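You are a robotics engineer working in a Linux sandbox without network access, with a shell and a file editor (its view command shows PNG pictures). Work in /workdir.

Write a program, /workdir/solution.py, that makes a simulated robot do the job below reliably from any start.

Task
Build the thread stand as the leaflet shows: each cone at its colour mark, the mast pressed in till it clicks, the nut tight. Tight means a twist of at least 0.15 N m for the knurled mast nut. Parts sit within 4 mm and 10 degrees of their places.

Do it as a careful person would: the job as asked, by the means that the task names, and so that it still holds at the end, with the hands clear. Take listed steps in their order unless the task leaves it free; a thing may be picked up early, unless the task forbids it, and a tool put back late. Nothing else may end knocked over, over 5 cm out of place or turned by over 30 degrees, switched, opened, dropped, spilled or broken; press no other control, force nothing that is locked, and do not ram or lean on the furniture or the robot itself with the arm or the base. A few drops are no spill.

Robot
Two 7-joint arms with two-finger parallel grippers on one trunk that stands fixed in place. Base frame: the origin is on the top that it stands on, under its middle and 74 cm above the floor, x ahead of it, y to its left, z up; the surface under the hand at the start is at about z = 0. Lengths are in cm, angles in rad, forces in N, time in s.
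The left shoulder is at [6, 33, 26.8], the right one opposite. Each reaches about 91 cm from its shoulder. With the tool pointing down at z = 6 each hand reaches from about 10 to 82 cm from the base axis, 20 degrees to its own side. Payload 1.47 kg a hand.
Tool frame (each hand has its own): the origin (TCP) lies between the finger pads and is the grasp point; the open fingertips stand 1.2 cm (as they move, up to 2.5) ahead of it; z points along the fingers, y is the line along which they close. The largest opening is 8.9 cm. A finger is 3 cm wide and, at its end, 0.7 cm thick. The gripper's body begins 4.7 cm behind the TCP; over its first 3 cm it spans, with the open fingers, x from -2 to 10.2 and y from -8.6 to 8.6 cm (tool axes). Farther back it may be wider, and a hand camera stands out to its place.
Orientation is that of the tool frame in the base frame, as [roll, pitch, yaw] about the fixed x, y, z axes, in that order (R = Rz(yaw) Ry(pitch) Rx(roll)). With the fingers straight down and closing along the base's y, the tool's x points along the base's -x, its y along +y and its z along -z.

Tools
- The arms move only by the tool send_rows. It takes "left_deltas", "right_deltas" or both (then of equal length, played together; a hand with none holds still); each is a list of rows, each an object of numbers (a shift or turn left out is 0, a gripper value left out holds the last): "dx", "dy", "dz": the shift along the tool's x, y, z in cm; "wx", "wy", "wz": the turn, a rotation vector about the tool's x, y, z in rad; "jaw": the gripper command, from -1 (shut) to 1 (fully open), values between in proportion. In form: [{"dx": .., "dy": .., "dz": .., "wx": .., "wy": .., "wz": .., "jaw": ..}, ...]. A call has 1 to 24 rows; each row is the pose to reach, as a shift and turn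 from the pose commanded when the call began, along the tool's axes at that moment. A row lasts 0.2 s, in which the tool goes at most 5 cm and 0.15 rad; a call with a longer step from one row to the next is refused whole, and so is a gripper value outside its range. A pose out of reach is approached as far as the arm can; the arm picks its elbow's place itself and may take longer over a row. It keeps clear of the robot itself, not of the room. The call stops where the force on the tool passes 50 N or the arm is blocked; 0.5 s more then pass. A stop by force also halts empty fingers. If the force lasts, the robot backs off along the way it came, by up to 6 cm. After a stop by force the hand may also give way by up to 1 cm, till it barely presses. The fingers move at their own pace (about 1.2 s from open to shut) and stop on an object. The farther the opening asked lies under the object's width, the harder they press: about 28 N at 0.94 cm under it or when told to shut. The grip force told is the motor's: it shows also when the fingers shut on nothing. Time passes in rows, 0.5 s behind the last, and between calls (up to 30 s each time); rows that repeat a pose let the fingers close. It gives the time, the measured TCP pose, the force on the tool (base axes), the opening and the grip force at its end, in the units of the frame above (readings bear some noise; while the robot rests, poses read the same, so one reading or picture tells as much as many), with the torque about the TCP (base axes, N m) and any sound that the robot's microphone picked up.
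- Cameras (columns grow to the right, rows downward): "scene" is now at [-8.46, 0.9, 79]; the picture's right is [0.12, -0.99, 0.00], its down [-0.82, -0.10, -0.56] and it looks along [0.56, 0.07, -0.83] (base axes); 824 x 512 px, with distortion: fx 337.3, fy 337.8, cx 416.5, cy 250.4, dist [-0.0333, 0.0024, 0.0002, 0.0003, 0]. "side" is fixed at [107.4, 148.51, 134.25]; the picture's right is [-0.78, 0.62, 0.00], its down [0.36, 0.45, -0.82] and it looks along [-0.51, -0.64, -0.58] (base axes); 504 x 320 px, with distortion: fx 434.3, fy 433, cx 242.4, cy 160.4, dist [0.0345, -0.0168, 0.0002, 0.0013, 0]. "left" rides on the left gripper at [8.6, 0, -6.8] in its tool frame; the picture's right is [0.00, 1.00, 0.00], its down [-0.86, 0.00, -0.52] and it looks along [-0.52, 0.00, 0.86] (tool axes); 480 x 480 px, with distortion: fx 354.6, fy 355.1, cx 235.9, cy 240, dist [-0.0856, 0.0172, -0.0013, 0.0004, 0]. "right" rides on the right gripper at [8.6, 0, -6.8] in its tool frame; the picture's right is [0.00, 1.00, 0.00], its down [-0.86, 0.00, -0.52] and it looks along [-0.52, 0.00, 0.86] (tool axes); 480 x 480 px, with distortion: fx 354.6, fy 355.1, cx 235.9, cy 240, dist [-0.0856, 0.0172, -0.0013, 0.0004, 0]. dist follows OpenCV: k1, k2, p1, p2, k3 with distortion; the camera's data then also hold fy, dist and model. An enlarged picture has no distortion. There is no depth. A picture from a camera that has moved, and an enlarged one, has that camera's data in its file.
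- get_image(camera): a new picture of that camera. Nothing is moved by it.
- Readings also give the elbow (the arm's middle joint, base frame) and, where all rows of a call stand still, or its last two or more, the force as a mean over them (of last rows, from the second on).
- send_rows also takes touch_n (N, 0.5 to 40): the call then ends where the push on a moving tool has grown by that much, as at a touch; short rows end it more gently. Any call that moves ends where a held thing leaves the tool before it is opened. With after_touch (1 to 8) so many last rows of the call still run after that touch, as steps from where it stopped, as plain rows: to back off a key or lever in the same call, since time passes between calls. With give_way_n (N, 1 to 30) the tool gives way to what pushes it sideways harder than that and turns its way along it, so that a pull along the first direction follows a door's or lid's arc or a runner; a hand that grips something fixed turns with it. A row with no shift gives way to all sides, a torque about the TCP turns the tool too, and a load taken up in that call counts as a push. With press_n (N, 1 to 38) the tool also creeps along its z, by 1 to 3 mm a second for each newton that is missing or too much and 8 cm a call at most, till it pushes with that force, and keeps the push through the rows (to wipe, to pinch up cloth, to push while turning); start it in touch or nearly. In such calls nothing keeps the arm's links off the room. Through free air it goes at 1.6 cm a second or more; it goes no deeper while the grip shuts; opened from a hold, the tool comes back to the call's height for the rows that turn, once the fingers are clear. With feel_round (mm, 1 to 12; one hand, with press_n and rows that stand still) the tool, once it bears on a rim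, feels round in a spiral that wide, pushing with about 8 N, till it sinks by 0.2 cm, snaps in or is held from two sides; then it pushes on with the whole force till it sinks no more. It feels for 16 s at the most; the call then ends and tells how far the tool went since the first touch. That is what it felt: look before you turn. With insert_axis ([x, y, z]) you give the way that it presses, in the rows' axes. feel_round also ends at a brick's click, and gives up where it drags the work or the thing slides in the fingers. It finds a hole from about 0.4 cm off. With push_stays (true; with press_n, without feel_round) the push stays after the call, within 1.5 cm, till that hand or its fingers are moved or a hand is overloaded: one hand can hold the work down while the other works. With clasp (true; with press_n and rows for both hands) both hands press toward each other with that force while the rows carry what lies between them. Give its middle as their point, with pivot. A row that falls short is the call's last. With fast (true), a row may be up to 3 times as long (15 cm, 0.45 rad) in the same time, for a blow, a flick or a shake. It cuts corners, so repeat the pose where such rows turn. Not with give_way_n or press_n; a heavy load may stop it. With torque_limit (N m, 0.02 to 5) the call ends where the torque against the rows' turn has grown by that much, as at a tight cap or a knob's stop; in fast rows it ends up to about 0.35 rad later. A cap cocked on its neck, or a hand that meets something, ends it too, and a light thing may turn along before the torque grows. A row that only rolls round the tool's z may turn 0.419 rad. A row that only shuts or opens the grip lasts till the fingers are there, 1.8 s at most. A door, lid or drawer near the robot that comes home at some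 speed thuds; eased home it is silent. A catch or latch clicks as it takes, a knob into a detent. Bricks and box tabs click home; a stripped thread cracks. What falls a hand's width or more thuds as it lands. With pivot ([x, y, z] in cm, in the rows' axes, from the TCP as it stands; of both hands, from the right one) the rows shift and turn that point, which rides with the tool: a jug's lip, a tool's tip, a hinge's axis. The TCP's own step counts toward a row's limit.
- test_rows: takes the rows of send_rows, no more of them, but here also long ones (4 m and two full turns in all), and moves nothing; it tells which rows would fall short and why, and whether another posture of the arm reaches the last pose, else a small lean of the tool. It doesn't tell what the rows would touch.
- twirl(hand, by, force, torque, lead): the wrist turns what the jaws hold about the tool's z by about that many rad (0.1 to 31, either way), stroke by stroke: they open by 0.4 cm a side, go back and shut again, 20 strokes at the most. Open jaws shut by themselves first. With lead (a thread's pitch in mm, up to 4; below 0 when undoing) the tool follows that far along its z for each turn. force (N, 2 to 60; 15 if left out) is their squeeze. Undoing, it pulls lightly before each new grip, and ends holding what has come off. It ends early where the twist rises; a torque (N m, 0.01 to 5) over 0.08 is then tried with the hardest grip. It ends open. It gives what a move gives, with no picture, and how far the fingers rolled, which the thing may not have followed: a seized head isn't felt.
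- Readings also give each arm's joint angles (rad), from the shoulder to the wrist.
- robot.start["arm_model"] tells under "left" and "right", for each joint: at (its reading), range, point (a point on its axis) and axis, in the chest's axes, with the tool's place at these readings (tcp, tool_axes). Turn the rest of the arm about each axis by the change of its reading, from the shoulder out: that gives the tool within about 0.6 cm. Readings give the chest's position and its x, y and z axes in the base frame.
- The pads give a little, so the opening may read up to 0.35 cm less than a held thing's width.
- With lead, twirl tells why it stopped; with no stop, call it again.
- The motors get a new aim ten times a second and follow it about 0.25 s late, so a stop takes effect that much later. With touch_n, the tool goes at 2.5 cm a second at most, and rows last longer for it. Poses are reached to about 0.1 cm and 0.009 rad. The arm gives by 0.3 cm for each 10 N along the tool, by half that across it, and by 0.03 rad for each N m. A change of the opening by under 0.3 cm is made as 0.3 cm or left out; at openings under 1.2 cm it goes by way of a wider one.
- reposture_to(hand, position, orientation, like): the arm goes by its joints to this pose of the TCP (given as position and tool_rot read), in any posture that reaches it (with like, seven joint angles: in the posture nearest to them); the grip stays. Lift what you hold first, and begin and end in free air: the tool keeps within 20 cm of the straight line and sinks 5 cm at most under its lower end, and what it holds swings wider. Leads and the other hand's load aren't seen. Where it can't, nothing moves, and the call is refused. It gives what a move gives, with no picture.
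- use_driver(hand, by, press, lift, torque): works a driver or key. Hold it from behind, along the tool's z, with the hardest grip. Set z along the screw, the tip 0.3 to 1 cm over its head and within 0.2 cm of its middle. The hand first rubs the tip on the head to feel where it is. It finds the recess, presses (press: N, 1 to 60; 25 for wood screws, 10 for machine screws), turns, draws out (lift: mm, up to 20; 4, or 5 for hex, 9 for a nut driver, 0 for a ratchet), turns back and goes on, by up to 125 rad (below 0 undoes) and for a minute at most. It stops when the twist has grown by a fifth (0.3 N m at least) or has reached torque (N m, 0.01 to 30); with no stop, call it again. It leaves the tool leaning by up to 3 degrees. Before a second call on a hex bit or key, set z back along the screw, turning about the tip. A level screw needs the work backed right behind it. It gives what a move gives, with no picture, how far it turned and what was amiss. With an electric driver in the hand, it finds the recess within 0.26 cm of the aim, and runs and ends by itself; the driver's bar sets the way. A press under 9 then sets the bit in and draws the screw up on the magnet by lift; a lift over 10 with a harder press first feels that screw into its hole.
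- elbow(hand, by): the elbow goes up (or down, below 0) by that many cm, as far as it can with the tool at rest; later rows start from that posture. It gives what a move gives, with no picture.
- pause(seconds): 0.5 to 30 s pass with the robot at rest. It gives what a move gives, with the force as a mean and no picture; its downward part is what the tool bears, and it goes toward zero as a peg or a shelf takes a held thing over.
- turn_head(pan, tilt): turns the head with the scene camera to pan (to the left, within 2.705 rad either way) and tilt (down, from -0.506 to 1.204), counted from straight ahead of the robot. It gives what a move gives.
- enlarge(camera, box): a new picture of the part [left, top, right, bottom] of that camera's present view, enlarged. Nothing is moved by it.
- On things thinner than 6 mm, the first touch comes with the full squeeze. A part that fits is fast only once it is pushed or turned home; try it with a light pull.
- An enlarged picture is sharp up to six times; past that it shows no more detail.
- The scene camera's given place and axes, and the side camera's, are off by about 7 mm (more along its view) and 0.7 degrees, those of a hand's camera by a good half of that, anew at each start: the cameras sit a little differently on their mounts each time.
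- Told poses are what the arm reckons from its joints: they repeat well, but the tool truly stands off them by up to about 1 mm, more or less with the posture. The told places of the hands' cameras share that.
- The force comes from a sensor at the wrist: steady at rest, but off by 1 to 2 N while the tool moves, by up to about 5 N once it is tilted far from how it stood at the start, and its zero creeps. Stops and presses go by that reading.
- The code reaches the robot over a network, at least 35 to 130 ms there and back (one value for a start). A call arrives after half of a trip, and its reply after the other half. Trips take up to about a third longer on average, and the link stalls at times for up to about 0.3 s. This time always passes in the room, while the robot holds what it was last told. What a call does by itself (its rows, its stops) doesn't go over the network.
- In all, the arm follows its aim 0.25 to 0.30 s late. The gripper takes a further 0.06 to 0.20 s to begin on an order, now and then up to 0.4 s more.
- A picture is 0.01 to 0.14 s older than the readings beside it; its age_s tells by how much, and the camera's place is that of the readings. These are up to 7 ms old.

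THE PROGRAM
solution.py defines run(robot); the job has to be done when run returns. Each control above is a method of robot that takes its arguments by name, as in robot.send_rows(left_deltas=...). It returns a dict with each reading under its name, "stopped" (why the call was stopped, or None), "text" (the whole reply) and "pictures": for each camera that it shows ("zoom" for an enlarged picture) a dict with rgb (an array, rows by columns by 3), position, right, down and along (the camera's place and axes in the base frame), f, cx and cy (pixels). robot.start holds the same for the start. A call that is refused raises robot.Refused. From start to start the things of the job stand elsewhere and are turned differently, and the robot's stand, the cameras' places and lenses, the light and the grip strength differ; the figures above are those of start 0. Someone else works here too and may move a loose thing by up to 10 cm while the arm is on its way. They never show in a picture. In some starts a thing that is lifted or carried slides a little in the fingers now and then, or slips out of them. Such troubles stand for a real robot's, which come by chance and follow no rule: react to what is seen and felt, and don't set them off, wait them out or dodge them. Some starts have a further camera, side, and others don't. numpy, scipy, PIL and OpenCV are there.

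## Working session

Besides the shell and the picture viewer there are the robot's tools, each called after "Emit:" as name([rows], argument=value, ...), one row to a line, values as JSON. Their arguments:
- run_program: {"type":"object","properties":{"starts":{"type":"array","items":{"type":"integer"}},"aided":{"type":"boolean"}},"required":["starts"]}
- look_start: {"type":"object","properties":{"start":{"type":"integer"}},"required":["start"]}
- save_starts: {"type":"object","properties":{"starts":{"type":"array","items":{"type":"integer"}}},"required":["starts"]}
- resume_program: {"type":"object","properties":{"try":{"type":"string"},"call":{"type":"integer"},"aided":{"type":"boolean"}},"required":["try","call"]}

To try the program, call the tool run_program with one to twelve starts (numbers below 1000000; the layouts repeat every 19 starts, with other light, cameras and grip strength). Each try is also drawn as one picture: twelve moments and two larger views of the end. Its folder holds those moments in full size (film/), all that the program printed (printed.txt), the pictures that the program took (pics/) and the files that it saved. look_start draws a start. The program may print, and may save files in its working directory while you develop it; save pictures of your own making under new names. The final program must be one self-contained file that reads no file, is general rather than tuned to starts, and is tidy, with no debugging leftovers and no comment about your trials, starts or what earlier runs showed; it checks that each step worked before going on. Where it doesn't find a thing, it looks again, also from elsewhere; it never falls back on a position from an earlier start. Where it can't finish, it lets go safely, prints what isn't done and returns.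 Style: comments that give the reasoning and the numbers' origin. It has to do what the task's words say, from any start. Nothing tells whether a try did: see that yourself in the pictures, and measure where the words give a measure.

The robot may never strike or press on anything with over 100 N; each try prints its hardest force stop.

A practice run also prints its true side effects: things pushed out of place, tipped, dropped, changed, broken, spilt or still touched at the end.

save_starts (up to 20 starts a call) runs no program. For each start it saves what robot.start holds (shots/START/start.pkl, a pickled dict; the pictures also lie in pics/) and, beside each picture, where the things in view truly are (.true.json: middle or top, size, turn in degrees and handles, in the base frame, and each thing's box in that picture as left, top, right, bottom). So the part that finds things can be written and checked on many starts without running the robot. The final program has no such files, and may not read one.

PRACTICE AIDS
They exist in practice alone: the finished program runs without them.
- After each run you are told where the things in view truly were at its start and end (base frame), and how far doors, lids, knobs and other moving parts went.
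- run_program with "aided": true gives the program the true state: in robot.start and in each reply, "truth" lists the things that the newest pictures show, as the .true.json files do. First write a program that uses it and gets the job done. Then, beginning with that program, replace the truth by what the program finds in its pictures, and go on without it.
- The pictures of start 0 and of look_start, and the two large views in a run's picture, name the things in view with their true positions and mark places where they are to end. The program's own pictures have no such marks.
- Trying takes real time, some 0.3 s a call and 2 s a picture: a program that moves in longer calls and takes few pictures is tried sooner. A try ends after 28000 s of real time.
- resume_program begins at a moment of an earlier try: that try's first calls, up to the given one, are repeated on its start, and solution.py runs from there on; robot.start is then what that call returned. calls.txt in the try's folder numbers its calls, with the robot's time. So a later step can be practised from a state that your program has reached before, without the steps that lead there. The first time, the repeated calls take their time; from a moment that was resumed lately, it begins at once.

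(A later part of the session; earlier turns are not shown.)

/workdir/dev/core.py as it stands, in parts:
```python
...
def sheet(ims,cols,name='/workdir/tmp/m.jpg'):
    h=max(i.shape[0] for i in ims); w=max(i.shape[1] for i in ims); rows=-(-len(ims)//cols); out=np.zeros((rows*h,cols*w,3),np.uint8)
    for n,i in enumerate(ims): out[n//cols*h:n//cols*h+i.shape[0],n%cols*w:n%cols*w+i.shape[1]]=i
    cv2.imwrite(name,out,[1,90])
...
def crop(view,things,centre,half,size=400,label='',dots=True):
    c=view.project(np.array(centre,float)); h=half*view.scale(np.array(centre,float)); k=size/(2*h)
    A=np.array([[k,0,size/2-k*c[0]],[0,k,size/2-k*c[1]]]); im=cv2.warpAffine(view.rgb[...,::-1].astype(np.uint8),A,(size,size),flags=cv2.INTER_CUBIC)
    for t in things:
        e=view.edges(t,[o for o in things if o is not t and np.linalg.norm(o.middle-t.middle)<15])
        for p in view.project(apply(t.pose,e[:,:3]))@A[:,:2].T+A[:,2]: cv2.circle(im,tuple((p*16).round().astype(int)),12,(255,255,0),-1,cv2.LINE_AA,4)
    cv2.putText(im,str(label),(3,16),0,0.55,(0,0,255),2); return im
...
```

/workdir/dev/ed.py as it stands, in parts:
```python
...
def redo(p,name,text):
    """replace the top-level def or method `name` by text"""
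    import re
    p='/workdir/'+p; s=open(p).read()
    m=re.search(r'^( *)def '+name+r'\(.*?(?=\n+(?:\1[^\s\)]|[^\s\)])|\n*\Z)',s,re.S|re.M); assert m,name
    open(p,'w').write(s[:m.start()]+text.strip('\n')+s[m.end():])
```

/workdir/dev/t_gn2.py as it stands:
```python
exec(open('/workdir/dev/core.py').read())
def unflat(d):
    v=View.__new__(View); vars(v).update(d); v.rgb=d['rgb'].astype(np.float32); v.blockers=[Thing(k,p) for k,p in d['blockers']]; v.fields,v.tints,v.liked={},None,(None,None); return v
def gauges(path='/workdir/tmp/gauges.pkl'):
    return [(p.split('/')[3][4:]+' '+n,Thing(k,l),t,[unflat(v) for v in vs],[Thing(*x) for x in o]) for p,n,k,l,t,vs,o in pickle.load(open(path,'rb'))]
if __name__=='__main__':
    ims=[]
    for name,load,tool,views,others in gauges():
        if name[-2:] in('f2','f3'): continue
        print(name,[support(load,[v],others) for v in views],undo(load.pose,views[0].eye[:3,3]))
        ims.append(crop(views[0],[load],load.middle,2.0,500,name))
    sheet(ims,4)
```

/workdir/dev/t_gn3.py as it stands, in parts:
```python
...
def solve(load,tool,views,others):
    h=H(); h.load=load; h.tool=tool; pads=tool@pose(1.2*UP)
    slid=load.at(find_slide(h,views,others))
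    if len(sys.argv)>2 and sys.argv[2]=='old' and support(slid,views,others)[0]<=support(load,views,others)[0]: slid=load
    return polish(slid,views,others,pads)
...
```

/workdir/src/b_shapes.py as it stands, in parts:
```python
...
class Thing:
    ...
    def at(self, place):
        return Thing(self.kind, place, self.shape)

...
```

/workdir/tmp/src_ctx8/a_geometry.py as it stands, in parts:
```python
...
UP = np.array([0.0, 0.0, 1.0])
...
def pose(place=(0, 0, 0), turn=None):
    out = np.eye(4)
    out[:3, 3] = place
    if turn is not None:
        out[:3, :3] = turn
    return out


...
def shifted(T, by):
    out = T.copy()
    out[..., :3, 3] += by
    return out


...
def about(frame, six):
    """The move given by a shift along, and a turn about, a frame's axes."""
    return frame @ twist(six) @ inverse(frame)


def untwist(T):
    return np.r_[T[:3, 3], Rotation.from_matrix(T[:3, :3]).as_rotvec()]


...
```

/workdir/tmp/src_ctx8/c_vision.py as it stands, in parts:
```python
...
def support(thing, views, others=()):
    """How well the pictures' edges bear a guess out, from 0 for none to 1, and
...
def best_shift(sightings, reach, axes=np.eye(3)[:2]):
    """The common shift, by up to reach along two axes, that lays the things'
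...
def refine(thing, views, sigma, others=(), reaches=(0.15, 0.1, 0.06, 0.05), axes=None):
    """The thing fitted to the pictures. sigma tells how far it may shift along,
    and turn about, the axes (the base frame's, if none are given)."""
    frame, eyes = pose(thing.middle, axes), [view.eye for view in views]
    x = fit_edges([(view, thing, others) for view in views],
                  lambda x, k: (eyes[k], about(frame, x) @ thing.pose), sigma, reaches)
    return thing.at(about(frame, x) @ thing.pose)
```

```bash
cd /workdir && cat src/e_hand.py && sed -n 1,166p src/d_arm.py
```

```text
# ---------------------------------------------------------------------------
# Moving an arm and taking pictures.
# ---------------------------------------------------------------------------

FREE_AIR = 2.0         # gap kept in moves by the joints, whose path is known only roughly
# The robot's own fixed parts: the two shoulders' pillars and the head's pole.
FIXTURES = [Thing("pillar", pose((6, y, 0)), Shape(tubes=[Tube(0, 27, 6.5, 6.5, 0)])) for y in (33, -33)] \
    + [Thing("pole", pose((-4, 0, 0)), Shape(tubes=[Tube(0, 90, 8, 8, 0)]))]
# No loose part is taller than a pin in its cup. Hands and loads travel above
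# that height everywhere, since a thing may have been moved unseen.
CLUTTER = Thing("clutter", pose((50, 0, 0)), Shape(boxes=[Box((44, 140, 10.3), (0, 0, 5.15))]))
CRUISE = 10.3 + FREE_AIR + 0.2


class Trouble(Exception):
    """A step went otherwise than planned; the text tells how."""


class Refusal(Trouble):
    """The robot refused a call, so nothing has moved."""


class Hand:
    def __init__(self, rig, name):
        self.rig, self.name = rig, name
        self.model = ArmModel(rig.last, name)
        self.mount = np.zeros(6)
        self.camera = inverse(self.tool) @ View(rig.last["pictures"][name], self.mount).told
        self.held = None                 # what the fingers hold, posed in the tool frame
        self.taken = None                # the same, as it lay before
        self.held_width = 0.0
        # The arm follows the commanded pose in steps of 1 mm and 0.009 rad. Moves
        # are reckoned from that pose, since the readings would add their rounding.
        self.aim = self.tool
        self.free_height = 0.0           # the tool's height before it went down among things

    @property
    def other(self):
        return next(hand for hand in self.rig.hands if hand is not self)

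    def reading(self, what):
        return np.array(self.rig.last[f"{self.name}_{what}"], float)

    @property
    def tool(self):
        return pose(self.reading("position"), Rotation.from_euler("xyz", self.reading("tool_rot")).as_matrix())

    @property
    def joints(self):
        return self.reading("joint angles")

    @property
    def opening(self):
        return float(self.reading("gripper_width"))

    @property
    def load(self):
        """What the fingers hold, posed in the base frame."""
        return self.held.at(self.tool @ self.held.pose)

    def rough_balls(self):
        return np.vstack([self.model.links(self.joints)[1][0], carried(self.tool, ROUGH_GRIPPER)])

    def end_balls(self):
        balls = gripper_balls(self.opening)
        if self.held is None:
            return balls
        points = apply(self.held.pose, self.held.shape.points)
        return np.vstack([balls, np.c_[points, np.full(len(points), 0.1)]])

    def clearance(self, joints, end_balls=None, other_arm=True):
        """For rows of joint angles, the gaps of the links' balls to the room
        and to the robot itself and, for a travel, those of gripper and load."""
        tools, links = self.model.links(joints)
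        things = list(self.rig.things)
        if end_balls is not None:
            things += [CLUTTER] + ([self.other.load] if self.other.held else [])
        body = np.concatenate([links, carried(tools, ROUGH_GRIPPER)], 1)
        # The balls run from the shoulder (0 to 5) over the forearm (to 14) and
        # the wrist (from 17) to the gripper (the last eight).
        found = [gaps(links, things), gaps(body[:, 6:], FIXTURES, -np.inf),
                 gaps_between(body[:, 17:], body[:, :6]), gaps_between(body[:, -7:], body[:, 6:15])]
        if other_arm:
            found.append(gaps_between(body, self.other.rough_balls()) - 2)
        if end_balls is not None:
            ends = carried(tools, end_balls)
            found += [gaps(ends, things + FIXTURES), gaps_between(ends[:, ::3], body[:, :13])]
        return np.concatenate(found, 1)

    def limit_shoulder(self):
        """The shoulder's housing bulges toward the leaflet and may not get past
        its corner, so the first joint's range is made to end there."""
        swing = np.zeros((80, 7))
        swing[:, 0] = np.linspace(self.joints[0], self.model.limits[0, 0], 80)
        blocked = gaps(self.model.links(swing)[1][:, :3], self.rig.things).min(1) < FREE_AIR
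        if blocked.any():
            self.model.limits[0, 0] = swing[blocked.argmax(), 0] - 0.1

    def posture(self, tools):
        """The easiest way to hold the tool at these poses one after the other
        without a change of posture: its cost, and the joints for each pose."""
        families = []
        for tool in tools:
            found = self.model.postures(tool)
            found = found[self.model.strain(found) < 8]
            if not len(found):
                return np.inf, None
            families.append(found)
        chains, cost = [families[0]], self.model.strain(families[0])
        for family in families[1:]:
            apart = np.linalg.norm(chains[0][:, None] - family, axis=2)
            chains.append(family[apart.argmin(1)])
            cost = np.maximum(cost, self.model.strain(chains[-1])) + 4 * np.maximum(apart.min(1) - 0.6, 0) ** 2
        cost = cost + 0.05 * np.linalg.norm(chains[-1] - self.joints, axis=1)
        order = np.argsort(cost)
        for some in (order[:1], order[1::4]):
            if len(some):
                picked = np.stack([chain[some] for chain in chains], 1)
                gap = self.clearance(picked.reshape(-1, 7), other_arm=False).reshape(len(some), -1).min(1)
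                total = np.where(gap > FREE_AIR + 0.2, cost[some] + 0.3 * np.maximum(4 - gap, 0) ** 2, np.inf)
                if total.min() <= cost[some].min() + 0.1:
                    break
        return total.min(), picked[total.argmin()]

    def route(self, goal):
        """Postures that lead to the goal through free air. Where the straight
        way in the joints is blocked, the shortest chain over raised and
        scattered postures is sought, testing only the links that it needs."""
        start, ends = self.joints, self.end_balls()
        # What is close at either end may stay nearly as close on the way.
        need = np.minimum(FREE_AIR, self.clearance([start, goal], ends).min(0) - 0.2)

        def passable(a, b):
            steps = int(abs(b - a).sum() / 0.03) + 3
            return (self.clearance(np.linspace(a, b, steps), ends) >= need).all()

        if passable(start, goal):
            return [goal]
        nodes = [start, goal]
        for q in (start, goal, (start + goal) / 2):
            nodes += [self.model.raised(q, rise) for rise in (5, 11, 20)]
        dice = np.random.default_rng(0)
        for spread in (0.3, 0.6, 1.0):
            scattered = start + dice.random((150, 1)) * (goal - start) + dice.normal(0, spread, (150, 7))
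            scattered = scattered[self.model.strain(scattered) < 8]
            nodes += list(scattered[self.clearance(scattered, ends).min(1) > FREE_AIR][:25])
            lengths = np.linalg.norm(np.array(nodes)[:, None] - nodes, axis=2) + 0.2
            tested = set()
            for _ in range(150):
                before = dijkstra(lengths, indices=0, return_predecessors=True)[1]
                if before[1] < 0:
                    break
                chain = [1]
                while chain[0] != 0:
                    chain.insert(0, before[chain[0]])
                for a, b in zip(chain, chain[1:]):
                    if (a, b) not in tested and not passable(nodes[a], nodes[b]):
                        lengths[a, b] = lengths[b, a] = 0
                        break
                    tested.add((a, b))
                else:
                    return [nodes[i] for i in chain[1:]]
        raise Trouble(f"the {self.name} arm has no free way")

    def follow(self, legs):
        """Go from posture to posture. The robot keeps the tool within 20 cm of
        the straight line and 5 cm under its lower end, so each leg is cut till
        it stays well inside that and is followed as it was planned. A leg that
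        the robot refuses is cut too, since it is stricter with a load."""
        for _ in range(100):
            if not legs:
                return
            start, q = self.joints, legs[0]
            tools = self.model.links(np.linspace(start, q, 15))[0]
            places, tool = tools[:, :3, 3], tools[-1]
            stray = np.linalg.norm(places - np.linspace(places[0], places[-1], 15), axis=1).max()
            legs.insert(0, (start + q) / 2)
            if stray > 12 or places[:, 2].min() < places[[0, -1], 2].min() - 3:
                continue
            try:
                reply = self.rig.call("reposture_to", hand=self.name, position=places[-1].tolist(), like=q.tolist(),
                                      orientation=Rotation.from_matrix(tool[:3, :3]).as_euler("xyz").tolist())
            except Refusal:
                if abs(q - start).max() < 0.2:
                    raise
                continue
            legs, self.free_height = legs[2:], tool[2, 3]
            self.arrived(tool)
            if reply["stopped"]:
                self.free_height = self.aim[2, 3] + 3
                raise Trouble(f"the {self.name} arm was stopped on its way: {reply['stopped']}")
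        raise Trouble(f"the {self.name} arm doesn't follow its way")

    def travel(self, goal):
        """Go through free air to a posture. Where the robot refuses even a
        short leg, the way is laid higher, with its ends straight up and down."""
        heights = self.aim[2, 3], self.model.tool(goal)[2, 3]
        for extra in (0, 5, 12):
            if extra and self.aim[2, 3] < heights[0] + extra:
                self.rise(heights[0] + extra - self.aim[2, 3], 1.5)
            with suppress(Refusal):
                self.follow(self.route(self.model.raised(goal, extra) if extra else goal))
                if extra:
                    self.approach(self.model.tool(goal))
                self.free_height = heights[1]
                return
        raise Trouble(f"the robot finds no way for the {self.name} arm")

    def arrived(self, aim):
        """Take note of a move. A stop or a press leaves the commanded pose
        unknown; it is then taken from the readings. Fingers that have lost
        their load go on to 1 cm under its width."""
        off = untwist(inverse(aim) @ self.tool)
        self.aim = aim if np.linalg.norm(off[:3]) < 0.17 and np.linalg.norm(off[3:]) < 0.013 else self.tool
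        if self.aim is not aim: note("   aim reset", 10 * off[:3], 1000 * off[3:])  #DEV
        if self.held is not None and self.opening < self.held_width - 0.55:
            lost, self.held = self.load, None
            self.rig.traces.append(lost.middle)
            raise Trouble(f"the {lost.name} slipped out of the {self.name} hand")

    def send(self, steps, opening=None, **options):
        """One call of send_rows; steps are shifts and turns in the tool frame."""
        rows = [dict(zip(("dx", "dy", "dz", "wx", "wy", "wz"), map(float, step))) for step in steps]
        if opening is not None:
            rows[0]["jaw"] = float(np.clip(2 * opening / FULL_OPENING - 1, -1, 1))
        reply, way = self.rig.call("send_rows", **{f"{self.name}_deltas": rows}, **options), np.array(steps[-1])
        if reply["stopped"]:
            way *= np.clip(undo(self.aim, self.tool[:3, 3]) @ way[:3] / (way[:3] @ way[:3] + 1e-9), 0, 1)
        self.arrived(self.aim @ twist(way))
        return reply

    def move(self, goal, pace=2.5, **touch):
        """Go straight to a tool pose, by pace cm a row. With touch_n the move
        may end at a touch, and tells whether it did."""
        way = untwist(inverse(self.aim) @ goal)
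        if not np.linalg.norm(way[:3]) < 30:
            raise Trouble("a straight move that long was not planned")
        for count in range(int(max(np.linalg.norm(way[:3]) / pace, np.linalg.norm(way[3:]) / 0.1)) + 1, 0, -24):
            way = untwist(inverse(self.aim) @ goal)
            stopped = self.send([way * (i + 1) / count for i in range(min(count, 24))], **touch)["stopped"]
            if stopped and not touch:
                raise Trouble(f"the {self.name} hand was stopped: {stopped}")
            if stopped:
                return True
        return False

    def approach(self, goal, pace=0.5):
        """Go among things, where nothing should be met. The force reading errs
        by up to 2 N in a move, so 5 N is a sure touch."""
        if self.move(goal, pace, touch_n=5):
            raise Trouble(f"the {self.name} hand met something")

    def rise(self, by, pace, **touch):
        """Go straight up, or down where by is below 0."""
        return self.move(shifted(self.aim, by * UP), pace, **touch)

    def withdraw(self):
        """Back up into free air, slowly while still close to things."""
        for most, pace in ((2, 0.5), (25, 1.5)):
            if self.free_height > self.aim[2, 3] + 0.3:
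                self.rise(min(self.free_height - self.aim[2, 3], most), pace)

    def set_opening(self, opening):
        self.send([np.zeros(6)], opening)

    def look(self, points=None):
        """A picture of this hand's camera, enlarged round the points if given."""
        return self.rig.look(self.name, self.mount, points)

    def view_from(self, target, distance, earlier=()):
        """Bring the camera to where it sees the target from that distance: an
        easy posture, with a line of sight and a roll unlike the earlier views'."""
        options = []
        for heading, lean in itertools.product(np.arange(12) * TAU / 12, (0.0, 0.3, 0.55, 0.85)):
            turn = spin(2, heading) @ spin(1, -lean) @ DOWN @ spin(2, np.pi / 2)
            tool = pose(target - distance * turn[:, 2], turn) @ inverse(self.camera)
            if gaps(carried(tool, self.end_balls()), self.rig.things + [CLUTTER]).min() < FREE_AIR + 0.2:
                continue
            cost, chain = self.posture([tool])
            for view in earlier:
                cost += 3 * np.exp(-(angle_between(turn[:, 2], view.eye[:3, 2]) / 0.45) ** 2)
                cost += 2 * np.exp(-(angle_between(turn[:, 0], view.eye[:3, 0]) / 0.9) ** 2)
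            if np.isfinite(cost) and self.clearance(chain).min() > FREE_AIR:
                options.append((cost + 2 * (lean - 0.4) ** 2, chain[0]))
        for _, joints in sorted(options, key=lambda option: option[0])[:4]:
            try:
                return self.travel(joints)
            except Trouble as trouble:
                print(trouble)
        raise Trouble(f"the {self.name} camera can't be brought to look there")

    def park(self):
        """Out to its own side, clear of the other arm and the scene camera's view."""
        place = np.array([26, 60 * np.sign(self.model.shoulder[1]), 36])
        if np.linalg.norm(self.tool[:3, 3] - place) > 1:
            plans = [self.posture([pose(place, spin(2, a) @ DOWN)]) for a in np.arange(8) * TAU / 8]
            self.travel(min(plans, key=lambda plan: plan[0])[1][0])


class Rig:
    """The robot, its newest readings, and the things known to be around it."""

    def __init__(self, robot):
        self.robot, self.last = robot, robot.start
        self.hands = [Hand(self, name) for name in ("left", "right")]
        self.scene_mount = np.zeros(6)
        self.things = []
        self.traces = []         # where things were last known that have gone since
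        self.sounds = ""
        self.at_rest = True
        self.first_view = self.view("scene", robot.start["pictures"]["scene"], self.scene_mount)

    def replace(self, old, new):
        self.things[self.things.index(old)] = new
        return new

    def forget(self, thing):
        self.things.remove(thing)
        self.traces.append(thing.middle)

    @contextmanager
    def supposing(self, old, new):
        """For planning: the things as they would be with one of them moved."""
        self.replace(old, new)
        try:
            yield
        finally:
            self.replace(new, old)

    def call(self, name, **arguments):
        try:
            reply = getattr(self.robot, name)(**arguments)
        except self.robot.Refused as refusal:
            raise Refusal(f"{name} was refused: {refusal}") from None
        self.sounds += str(reply.get("heard") or "")
        if "time_s" in reply:
            self.last, self.at_rest = reply, name == "pause"
        return reply

    def view(self, camera, picture, mount):
        """A picture with whatever of the robot may hide things in it."""
        view, balls = View(picture, mount, [t for t in self.things if t.kind == "leaflet"]), []
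        for hand in self.hands:
            gripper = gripper_balls(hand.opening) + [0, 0, 0, 0.12]
            if hand.name == camera:
                balls.append(carried(hand.tool, gripper[gripper[:, 2] > -5]))
                # The hand is steered by the tool's readings, so its camera is placed by them too.
                view.told[:3, 3] = hand.tool[:3, 3] - view.told[:3, :3] @ inverse(hand.camera)[:3, 3]
            else:
                balls += [carried(hand.tool, gripper), hand.model.links(hand.joints)[1][0]]
        view.balls = np.vstack(balls)
        return view

    def look(self, camera, mount, points=None):
        if not self.at_rest:
            # The arm still creeps by half a millimetre just after a move.
            self.call("pause", seconds=0.6)
        if points is not None:
            whole = self.unenlarged(camera, mount)
            pixels, size = whole.project(points), np.array(whole.rgb.shape[1::-1])
            low, high = np.clip(pixels.min(0), 0, size), np.clip(pixels.max(0), 0, size)
            # Enlarging shows more detail up to six times, and keeps the picture's shape.
            half = size * max(((high - low) / size).max(), 1 / 6) / 2
            if half[0] < 0.45 * size[0]:
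                middle = np.clip((low + high) / 2, half, size - half)
                box = np.r_[middle - half, middle + half].round().astype(int).tolist()
                return self.view(camera, self.call("enlarge", camera=camera, box=box)["pictures"]["zoom"], mount)
        return self.view(camera, self.call("get_image", camera=camera)["pictures"][camera], mount)

    def unenlarged(self, camera, mount):
        """The camera as it stands now, for aiming an enlargement."""
        view = View(self.robot.start["pictures"][camera], mount)
        for hand in self.hands:
            if hand.name == camera:
                view.told = hand.tool @ hand.camera
        return view


# ---------------------------------------------------------------------------
# The arm and the gripper as the planner sees them.
# ---------------------------------------------------------------------------

# The links of robot.start["arm_model"] with all joints at zero, where the axes
# are z, y, z, y, z, y, z: shoulder to elbow, elbow to wrist, wrist to TCP.
UPPER_ARM = np.array([5.25, 0.0, 29.3])
FOREARM = np.array([-7.75, 0.0, 34.25])
HAND = np.array([-7.6, 0.0, 24.68])
STRETCHED = np.arctan2(UPPER_ARM[0], UPPER_ARM[2]) - np.arctan2(FOREARM[0], FOREARM[2])
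FULL_OPENING = 8.88
DOWN = np.diag([-1.0, 1.0, -1.0])

# Balls (x, y, z, radius) that cover the right arm's links in the scene camera's
# pictures, by the number of joints that turn them, from the shoulder, elbow or
# wrist. The left arm is its mirror image.
LINK_BALLS = {
    2: [(0, 0, 0, 5.5), (0, 7.5, 0, 5), (1, 7, 6, 5.8), (1.5, 6.5, 12, 6.2), (1.5, 0, 12, 6), (1, 0, 18, 5.5)],
    3: [(1, 0, 23, 5), (5.25, 0, 29.3, 5.5)],
    4: [(0, -7, 0, 5), (-7.75, -6, 1, 5), (-7.75, 0, 3, 5), (-7.75, 0, 9, 4.7), (-7.75, 0, 15, 4.7)],
    5: [(0, 0, -14, 4.5), (0, -3, -10, 4), (0, -6.5, -6, 3.7), (0, -6.5, 0, 4)],
    6: [(0, 0, 0, 4.5), (-4, 0, 0, 4.5), (-7.6, 0, -0.5, 4.2), (-7.6, 0, 3.5, 4.2),
        (-4, 0, 3, 4), (-7.6, 0, 7.5, 4.2)],
}
# The open gripper with its camera in a few balls, for keeping it off the robot.
ROUGH_GRIPPER = np.array([(0, 0, -16, 4.9), (0, 0, -9.5, 5.6), (0, 5, -5, 3.8), (0, -5, -5, 3.8), (0, 3.3, 0, 3.3),
                          (0, -3.3, 0, 3.3), (9.3, 0, -8.2, 2.3), (6, 0, -10.5, 2)])


def carried(tools, balls):
    """Balls given in the tool frame, at one tool pose or at an array of them."""
    places = balls[:, :3] @ np.swapaxes(tools[..., :3, :3], -1, -2) + tools[..., None, :3, 3]
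    return np.concatenate([places, np.broadcast_to(balls[:, 3:], places.shape[:-1] + (1,))], -1)


def specks(thing):
    """A thing's surface as balls of no size."""
    return np.c_[apply(thing.pose, thing.shape.points), np.zeros(len(thing.shape.points))]


def gaps(balls, things, floor=0.0):
    """For each ball, its gap to the table and the things; exact up to 4 cm."""
    gap = balls[..., 2] - balls[..., 3] - floor
    flat = balls.reshape(-1, 4)
    low, high = (flat[:, :3] - flat[:, 3:]).min(0), (flat[:, :3] + flat[:, 3:]).max(0)
    for thing in things:
        hull = apply(thing.pose, thing.shape.hull)
        lower, upper = hull.min(0) - 4, hull.max(0) + 4
        if (lower < high).all() and (upper > low).all():
            near = ((balls[..., :3] + balls[..., 3:] > lower) & (balls[..., :3] - balls[..., 3:] < upper)).all(-1)
            gap[near] = np.minimum(gap[near], thing.distance(balls[near][:, :3]) - balls[near][:, 3])
    return gap


def gaps_between(a, b):
    """For each of the balls a, its gap to the nearest of the balls b."""
    spans = np.linalg.norm(a[..., :, None, :3] - b[..., None, :, :3], axis=-1)
    return (spans - a[..., :, None, 3] - b[..., None, :, 3]).min(-1)


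def finger_reach(opening):
    """How far the fingertips stand ahead of the TCP. Each finger swings on a
    5.5 cm link, which gives the stated 1.2 cm when open and 2.5 cm at most."""
    sideways = 3.55 - (FULL_OPENING - opening) / 2
    return np.sqrt(5.5 ** 2 - sideways ** 2) - 3.0


def gripper_balls(opening):
    """Balls (x, y, z, radius) in the tool frame that fill the gripper, as
    measured in pictures of one hand from the other."""
    half, tip = opening / 2, finger_reach(opening)
    side = [(x, half + 0.35, tip - back, 0.36)
            for x in np.linspace(-1.25, 1.25, 6) for back in np.linspace(0.35, 3.85, 8)]
    side += [(x, half + 0.9, tip - back, 0.5)
             for x in (-0.35, 0.35) for back in np.linspace(1.3, 3.7, 4)]
    side += [(x, half + 1.1, tip - 4.6, 0.8) for x in (-0.8, 0, 0.8)]
    for share in np.linspace(0.2, 1, 5):
        side.append((0, half + 1.2 + 2.4 * share, tip - 4.4 - 3.2 * share, 0.95))
        side += [(x, (half + 1.1) * (1 - share) + 2 * share, (tip - 4.6) * (1 - share) - 7.5 * share, 0.8)
                 for x in (-0.8, 0.8)]
    side += [(x, y, -5.6, 1.0) for x in (-1.3, 0, 1.3) for y in (0.5, 1.7, 2.9, 4.1)]
    side += [(0, y, z, r) for z, r in ((-7.5, 2.7), (-10, 3.2), (-12.5, 3.6)) for y in (0.9, 5.3 - r)]
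    middle = [(0, 0, -16, 4.9), (9.3, 0, -8.2, 2.1), (7.2, 0, -9.7, 1.0), (5.3, 0, -11, 1.0)]
    side = np.array(side)
    return np.vstack([side, side * [1, -1, 1, 1], middle])


class ArmModel:
    """Kinematics of one arm. Joint angles are as the robot reads them."""

    def __init__(self, start, name):
        model = start["arm_model"][name]
        self.shoulder = np.add(model["point"][0], start["chest position"])
        self.limits = np.array(model["range"])
        # The left arm counts its joints about z the other way round.
        self.signs = np.where(np.arange(7) % 2, 1.0, np.sign(model["axis"][0][2]))

    def strain(self, joints):
        """How ill a posture suits fine work: joints near their ends, the arm
        nearly straight, the wrist straight or folded, the elbow swung out."""
        q = np.atleast_2d(joints)
        spare = np.minimum(q - self.limits[:, 0], self.limits[:, 1] - q)
        cost = 25 * (np.maximum(0.45 - spare, 0) ** 2).sum(1) + 8 * np.maximum(1.05 - q[:, 3], 0) ** 2
        cost += 8 * np.maximum(0.45 - abs(q[:, 5]), 0) ** 2 + 3 * np.maximum(abs(q[:, 5] - 0.7) - 1.5, 0) ** 2
        cost += 0.15 * q[:, 2] ** 2 + 0.05 * q[:, 4] ** 2 + 0.3 * np.maximum(abs(q[:, 0]) - 1.3, 0) ** 2
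        return np.where((spare.min(1) > 0.1) & (q[:, 3] > STRETCHED + 0.2), cost, np.inf)

    def links(self, joints):
        """For rows of joint angles: the tool poses and the links' balls."""
        q = np.atleast_2d(joints) * self.signs
        turn, origin, balls = np.eye(3), np.tile(self.shoulder, (len(q), 1)), []
        for i in range(7):
            if i == 3:
                origin = origin + turn @ UPPER_ARM
            elif i == 4:
                origin = origin + turn @ FOREARM
            elif i == 6:
                origin = origin + turn @ HAND
            turn = turn @ spin(1 if i % 2 else 2, q[:, i])
            for x, y, z, radius in LINK_BALLS.get(i + 1, ()):
                balls.append(np.c_[origin + turn @ np.array([x, y * self.signs[0], z]), np.full(len(q), radius)])
        tools = np.tile(np.eye(4), (len(q), 1, 1))
        tools[:, :3, :3], tools[:, :3, 3] = turn @ spin(2, np.pi), origin
        return tools, np.stack(balls, 1)

    def tool(self, joints):
        return self.links(joints)[0][0]

    def raised(self, joints, by):
        """The nearest posture that has the tool so much higher, if there is one."""
        found = self.postures(shifted(self.tool(joints), by * UP))
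        return min(found, key=lambda q: np.linalg.norm(q - joints), default=joints)

    def postures(self, tool):
        """All postures that reach a tool pose, one family for each angle of the
        last joint. That angle fixes the wrist, its distance from the shoulder
        fixes the elbow's bend, and the elbow has to swing round to where the
        fifth axis is square to the sixth."""
        q7 = np.linspace(*self.limits[6], 141)
        R6 = tool[:3, :3] @ spin(2, np.pi - q7)
        wrist = tool[:3, 3] - R6 @ HAND - self.shoulder
        a, b = np.linalg.norm(UPPER_ARM), np.linalg.norm(FOREARM)
        bend = ((wrist ** 2).sum(1) - a * a - b * b) / (2 * a * b)
        q4 = STRETCHED + np.arccos(np.clip(bend, -1, 1))
        span = UPPER_ARM + spin(1, q4) @ FOREARM
        slope = np.arctan2(span[:, 0], span[:, 2])
        along, sixth = unit(wrist), R6[:, :, 1]
        shared = (along * sixth).sum(1)
        across = sixth - shared[:, None] * along
        swing = -shared / np.tan(q4 - slope) / (np.linalg.norm(across, axis=1) + 1e-9)
        ok = np.tile((abs(bend) < 1) & (abs(swing) < 1), 2)
        swing = np.clip(swing, -1, 1)[:, None]
        across = unit(across)
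        aside = np.sqrt(1 - swing ** 2) * np.cross(along, across)
        out = np.vstack([swing * across + aside, swing * across - aside])[ok]
        along, slope, q4, q7, R6 = (np.concatenate([v, v])[ok] for v in (along, slope, q4, q7, R6))
        R3 = np.stack([out, np.cross(along, out), along], -1) @ spin(1, -slope)
        rest = (R3 @ spin(1, q4)).transpose(0, 2, 1) @ R6
        q5, q6 = np.arctan2(-rest[:, 0, 1], rest[:, 1, 1]), np.arctan2(-rest[:, 2, 0], rest[:, 2, 2])
        q6 = np.where(q6 < -np.pi / 2 - 0.5, q6 + TAU, q6)
        found = [np.c_[np.arctan2(s * R3[:, 1, 2], s * R3[:, 0, 2]), s * np.arccos(np.clip(R3[:, 2, 2], -1, 1)),
                       np.arctan2(s * R3[:, 2, 1], -s * R3[:, 2, 0]), q4, q5, q6, q7] for s in (1, -1)]
        q = np.vstack(found) * self.signs
        return q[((q > self.limits[:, 0]) & (q < self.limits[:, 1])).all(1)]
```

```bash
cd /workdir && export OMP_NUM_THREADS=1 && python3 - <<'EOF'
exec(open('/workdir/dev/ed.py').read())
redo('src/h_track.py','find_slide','''
def find_slide(hand, views, others):
    """Where the load has got to, if it has slid over the pads by up to 1.5 cm
    and 20 degrees. Among equals the least slide is taken."""
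    load, pads, guesses = hand.load, hand.tool @ pose(1.2 * UP), []

    def merit(guess):
        way = untwist(inverse(pads) @ guess.pose @ inverse(load.pose) @ pads)
        return support(guess, views, others)[0] - 0.05 * np.linalg.norm(way[:3]) - 0.25 * abs(way[4])

    for angle in np.arange(-9, 10) * 0.04:
        turned = load.at(about(pads, (0, 0, 0, 0, angle, 0)) @ load.pose)
        shift = best_shift([(view, turned, others) for view in views], 1.5, pads[:3, [0, 2]].T)[0]
        guesses.append(load.at(shifted(turned.pose, shift)))
    return max((refine(guess, views, [0.3, 0.03, 0.3, 0, 0.06, 0], others, (0.2, 0.12, 0.08, 0.05), pads[:3, :3])
                for guess in [load] + sorted(guesses, key=merit)[-6:]), key=merit).pose
''')
EOF
(python3 dev/t_gn3.py 0 old > tmp/a.txt 2>&1 & python3 dev/t_gn3.py 1 old > tmp/b.txt 2>&1 & wait); cat tmp/a.txt tmp/b.txt | sort -k3,3 | grep "nut\|pin\|mast\|bad\|!"
```

```text
start116 17f1 mast ref [-1.4  1.4 -0. ] 0.71 0.0/-0.0/0(0.71) 0.0/-0.0/0(0.71) 0.0/-0.0/0(0.71) 0.0/-0.0/0(0.71)
start120 17f1 mast ref [-0.2  0.2  0.2] 0.74 0.0/0.0/0(0.74) 0.0/0.0/0(0.74) 0.0/0.0/0(0.74) 0.0/0.0/0(0.74)
start28 17f1 mast ref [-1.2  1.2  0.2] 0.73 0.0/0.0/0(0.73) 0.0/0.0/0(0.73) 0.0/0.0/0(0.73) 0.0/0.0/0(0.73)
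start37 17f1 mast ref [-2.9  7.4  3.7] 0.59 !5.7/6.2/2(0.67) 1.4/1.7/1(0.58) !5.7/6.2/2(0.67) 1.4/1.7/1(0.58)
start116 19f1 nut ref [ 0.  -0.1  0.3] 0.74 0.0/-0.0/0(0.74) 0.0/-0.0/0(0.74) 0.0/-0.0/0(0.74) 0.0/-0.0/0(0.74)
start120 19f1 nut ref [-0.6  0.6  0.6] 0.71 0.0/0.0/0(0.71) !7.0/-5.0/15(0.66) !3.1/1.6/7(0.65) 0.0/-0.0/0(0.71)
start120 19f5 nut ref [-0.7  4.8  1. ] 0.78 0.6/0.3/2(0.77) !0.6/-8.7/5(0.61) 0.4/0.2/1(0.78) 0.5/-0.2/2(0.78)
start120 19f7 nut ref [ 0.1 -2.  -2.6] 0.66 0.1/-0.0/0(0.66) 0.0/0.0/0(0.66) 0.9/0.2/3(0.66) 1.1/0.3/3(0.66)
start28 19f1 nut ref [0.6 0.  0.3] 0.66 0.1/0.0/0(0.67) 0.1/0.0/0(0.67) 0.1/0.0/0(0.66) 0.1/0.0/0(0.67)
bad 1 of 116 time 212.3581166267395
bad 6 of 120 time 221.2336986064911
start116 1f1 pin ref [ 0.1 -0.3 -0.4] 0.71 0.0/0.0/0(0.71) 0.0/0.0/0(0.71) 0.2/0.8/1(0.71) 0.0/0.0/0(0.71)
start116 2f1 pin ref [ 0.4 -0.2 -0.4] 0.72 0.0/0.0/0(0.72) 0.0/-0.0/0(0.72) 0.0/0.0/0(0.72) 0.0/0.0/0(0.72)
start116 3f1 pin ref [-0.  -0.1  0.3] 0.63 1.1/0.0/1(0.65) 1.1/0.0/1(0.65) 1.1/0.1/1(0.65) 1.1/0.0/1(0.65)
start116 4f1 pin ref [  1.4 -10.6   4.1] 0.60 0.0/-0.1/0(0.60) !2.0/6.0/1(0.68) 0.8/-2.3/2(0.50) !3.1/8.6/6(0.59)
start120 1f1 pin ref [-0.1  0.5 -0.2] 0.70 0.0/-0.0/0(0.70) 0.0/-0.0/0(0.70) 0.0/0.0/0(0.70) 0.0/0.0/0(0.70)
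start120 2f1 pin ref [-0.3 -0.4 -0.3] 0.75 0.0/0.0/0(0.75) 0.0/-0.0/0(0.75) 0.0/-0.0/0(0.75) 0.0/-0.0/0(0.75)
start120 3f1 pin ref [ 0.1 -0.2 -0.3] 0.60 0.0/0.0/0(0.59) 0.5/0.9/1(0.62) 0.0/-0.0/0(0.60) 0.0/0.0/0(0.59)
start120 4f1 pin ref [-0.6  0.1 -0.1] 0.60 0.0/-0.0/0(0.60) 0.0/-0.0/0(0.60) 0.0/-0.0/0(0.60) 0.0/-0.0/0(0.60)
start28 1f1 pin ref [0.  0.1 0.3] 0.55 1.1/-0.0/1(0.56) 1.1/-0.0/1(0.56) 1.1/-0.0/1(0.56) 1.1/-0.0/1(0.56)
start28 2f1 pin ref [0.  0.2 0.4] 0.63 0.0/-0.0/0(0.63) 0.9/0.8/1(0.63) 0.0/0.0/0(0.63) 0.0/-0.0/0(0.63)
start28 3f1 pin ref [ 0.3 -0.2  0.3] 0.71 1.2/-0.0/1(0.71) 0.0/0.0/0(0.71) 0.0/0.0/0(0.71) 0.0/0.0/0(0.71)
start28 4f1 pin ref [ 0.  -0.2  0.3] 0.69 0.0/0.0/0(0.69) 0.4/0.9/0(0.66) 0.0/0.0/0(0.69) 0.0/0.0/0(0.69)
start37 1f1 pin ref [ 0.  -0.3 -0.2] 0.77 0.0/0.0/0(0.77) 0.0/0.0/0(0.77) 0.0/0.0/0(0.77) 0.0/0.0/0(0.77)
start37 2f1 pin ref [-0.1 -0.1 -0.6] 0.78 1.4/0.0/1(0.77) 1.4/0.0/1(0.77) 0.0/-0.0/0(0.78) 1.4/0.0/1(0.77)
start37 3f1 pin ref [-0.1 -0.2 -0.5] 0.78 0.0/0.0/0(0.78) 0.0/-0.0/0(0.78) 0.4/0.8/0(0.74) 1.3/0.0/1(0.77)
start37 4f1 pin ref [ 0.2 -0.3 -0.6] 0.79 0.0/0.0/0(0.79) 0.0/0.0/0(0.79) 0.0/0.0/0(0.79) 0.0/0.0/0(0.79)
start116 16f1 pink ref [ 0.2 -0.4  0.1] 0.82 0.0/0.0/0(0.82) 0.0/-0.0/0(0.82) 0.0/0.0/0(0.82) 0.0/0.0/0(0.82)
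start120 16f1 pink ref [-0.1 -0.2  0.3] 0.81 0.0/0.0/0(0.81) 0.0/-0.0/0(0.81) 0.0/0.0/0(0.81) 0.0/0.0/0(0.81)
start28 16f1 pink ref [ 0.6 -0.1 -0.1] 0.70 0.0/-0.0/0(0.70) 0.0/-0.0/0(0.70) 0.0/-0.0/0(0.70) 0.0/-0.0/0(0.70)
start37 16f1 pink ref [ 0.1 -0.4 -0.1] 0.79 0.0/0.0/0(0.79) 0.0/-0.0/0(0.79) 0.0/-0.0/0(0.79) 0.0/0.0/0(0.79)
```

```bash
cd /workdir && export OMP_NUM_THREADS=1 && cat > dev/t_gn4.py <<'EOF'
exec(open('/workdir/dev/t_gn3.py').read().split("rng=")[0])
ims=[]
for name,load,tool,views,others in gauges():
    if name in('start37 17f1','start116 4f1'):
        t=solve(load,tool,views,others); print(name,[support(x,[v],others) for x in (load,t) for v in views],tool[:3,3],tool[:3,2])
        for x in (load,t): ims+=[crop(v,[x],x.middle,x.shape.radius*1.15,500,name) for v in views]
sheet(ims,4)
EOF
python3 dev/t_gn4.py; grep -A12 "plan mast" runs/021_start37/log.txt | cut -c1-220; grep -A25 "plan mast" runs/021_start37/log.txt | grep "gauge\|slide\|lowered\|miss"| cut -c1-220
```

```text
start37 17f1 [(0.7029142221671989, 0.9882352941176471), (0.047264248886951674, 0.21978021978021978), (0.5699649419545221, 1.0), (0.6113591497291364, 0.2087912087912088)] [ 50.64 -16.68  26.32] [ 0.71 -0.01 -0.71]
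start116 4f1 [(0.6906099509445819, 0.5670103092783505), (0.3479145588984123, 0.6530612244897959), (0.9139566469487831, 0.25773195876288657), (0.39012753342131834, 0.3917525773195876)] [64.61  0.3  20.47] [ 0.26  0.01 -0.97]
plan mast [52.73 15.08  2.9 ] left cost 1.9 direct [ 0.    1.38 13.88  1.76 -1.76  0.73]
   #571 1055.3s l send_ 1 [0. 0. 0.]  p [52.29 -5.8  18.7 ] F [-0.7 -0.4 -0.9] w 3.84 0.0 
spot mast [52.71 15.14  2.9 ] [-0.01  0.06  0.  ] sup 0.92 0.40 [n66]
   #576 1060.3s l send_ 1 [ 0.04 -0.01 -0.04]  p [52.93 19.59 15.41] F [-2.1  1.3 -0.9] w 3.84 0.0 
   #577 1065.5s l send_ 23 [ 7.85 -0.    7.85] {'touch_n': 5} p [52.98 19.64  4.3 ] F [-2.   1.2 -0.8] w 3.81 0.1 
   #578 1066.9s l send_ 1 [0. 0. 0.]  p [52.98 19.63  4.29] F [-2.   1.2 -0.8] w 1.8 24.2 
grip 1.8 for 1.8 off [ 0.62 -0.06  0.11]
   #579 1068.3s l send_ 4 [-1.41  0.   -1.41]  p [52.86 19.6   6.26] F [-2.2  1.2 -1.9] w 1.8 24.6 
   #580 1070.3s l send_ 7 [-6.43  0.   -6.43]  p [52.9  19.67 15.41] F [-2.1  1.4 -1.7] w 1.8 24.3 
   #583 1076.0s l send_ 1 [-0. -0.  0.] {'touch_n': 5} p [ 50.64 -16.69  26.32] F [-0.1 -0.6 -3.3] w 1.8 24.6 
  slide 0.50 0.68 [ 0.62 -0.1   1.56  0.    2.29  0.  ]
gauge mast load [-0.28 -0.11  0.47  0.24  0.22  0.07] base [ 0.21 -0.2  -1.05] -0.11 play [0. 0.] scene [-0.11 -0.42  1.22] sup [0.73 1.   0.78 0.04 0.57 0.22 0.93 0.44] [n67]
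   #587 1082.9s l send_ 8 [-5.47 -0.03  5.48] {'touch_n': 5} p [ 50.64 -16.7   18.68] F [-0.3 -0.6 -3.4] w 1.8 24.5 
  slide 0.50 0.68 [ 0.62 -0.1   1.56  0.    2.29  0.  ]
gauge mast load [-0.28 -0.11  0.47  0.24  0.22  0.07] base [ 0.21 -0.2  -1.05] -0.11 play [0. 0.] scene [-0.11 -0.42  1.22] sup [0.73 1.   0.78 0.04 0.57 0.22 0.93 0.44] [n67]
  slide 0.62 0.64 [-0.35 -0.1   0.39 -0.    0.   -0.  ]
gauge mast load [-0.14 -0.09  0.11 -0.08 -0.1  -0.02] base [0.19 0.13 0.75] 0.05 play [0. 0.] scene [ 0.13 -0.62 -0.96] sup [0.75 1.   0.93 0.04 0.38 0.16 0.87 0.4 ] [n68]
   miss mm [-0.5   0.75] [-0.4  -0.35]
   lowered to 0.80 for 0.80 [ 0. -1. -2.]
```

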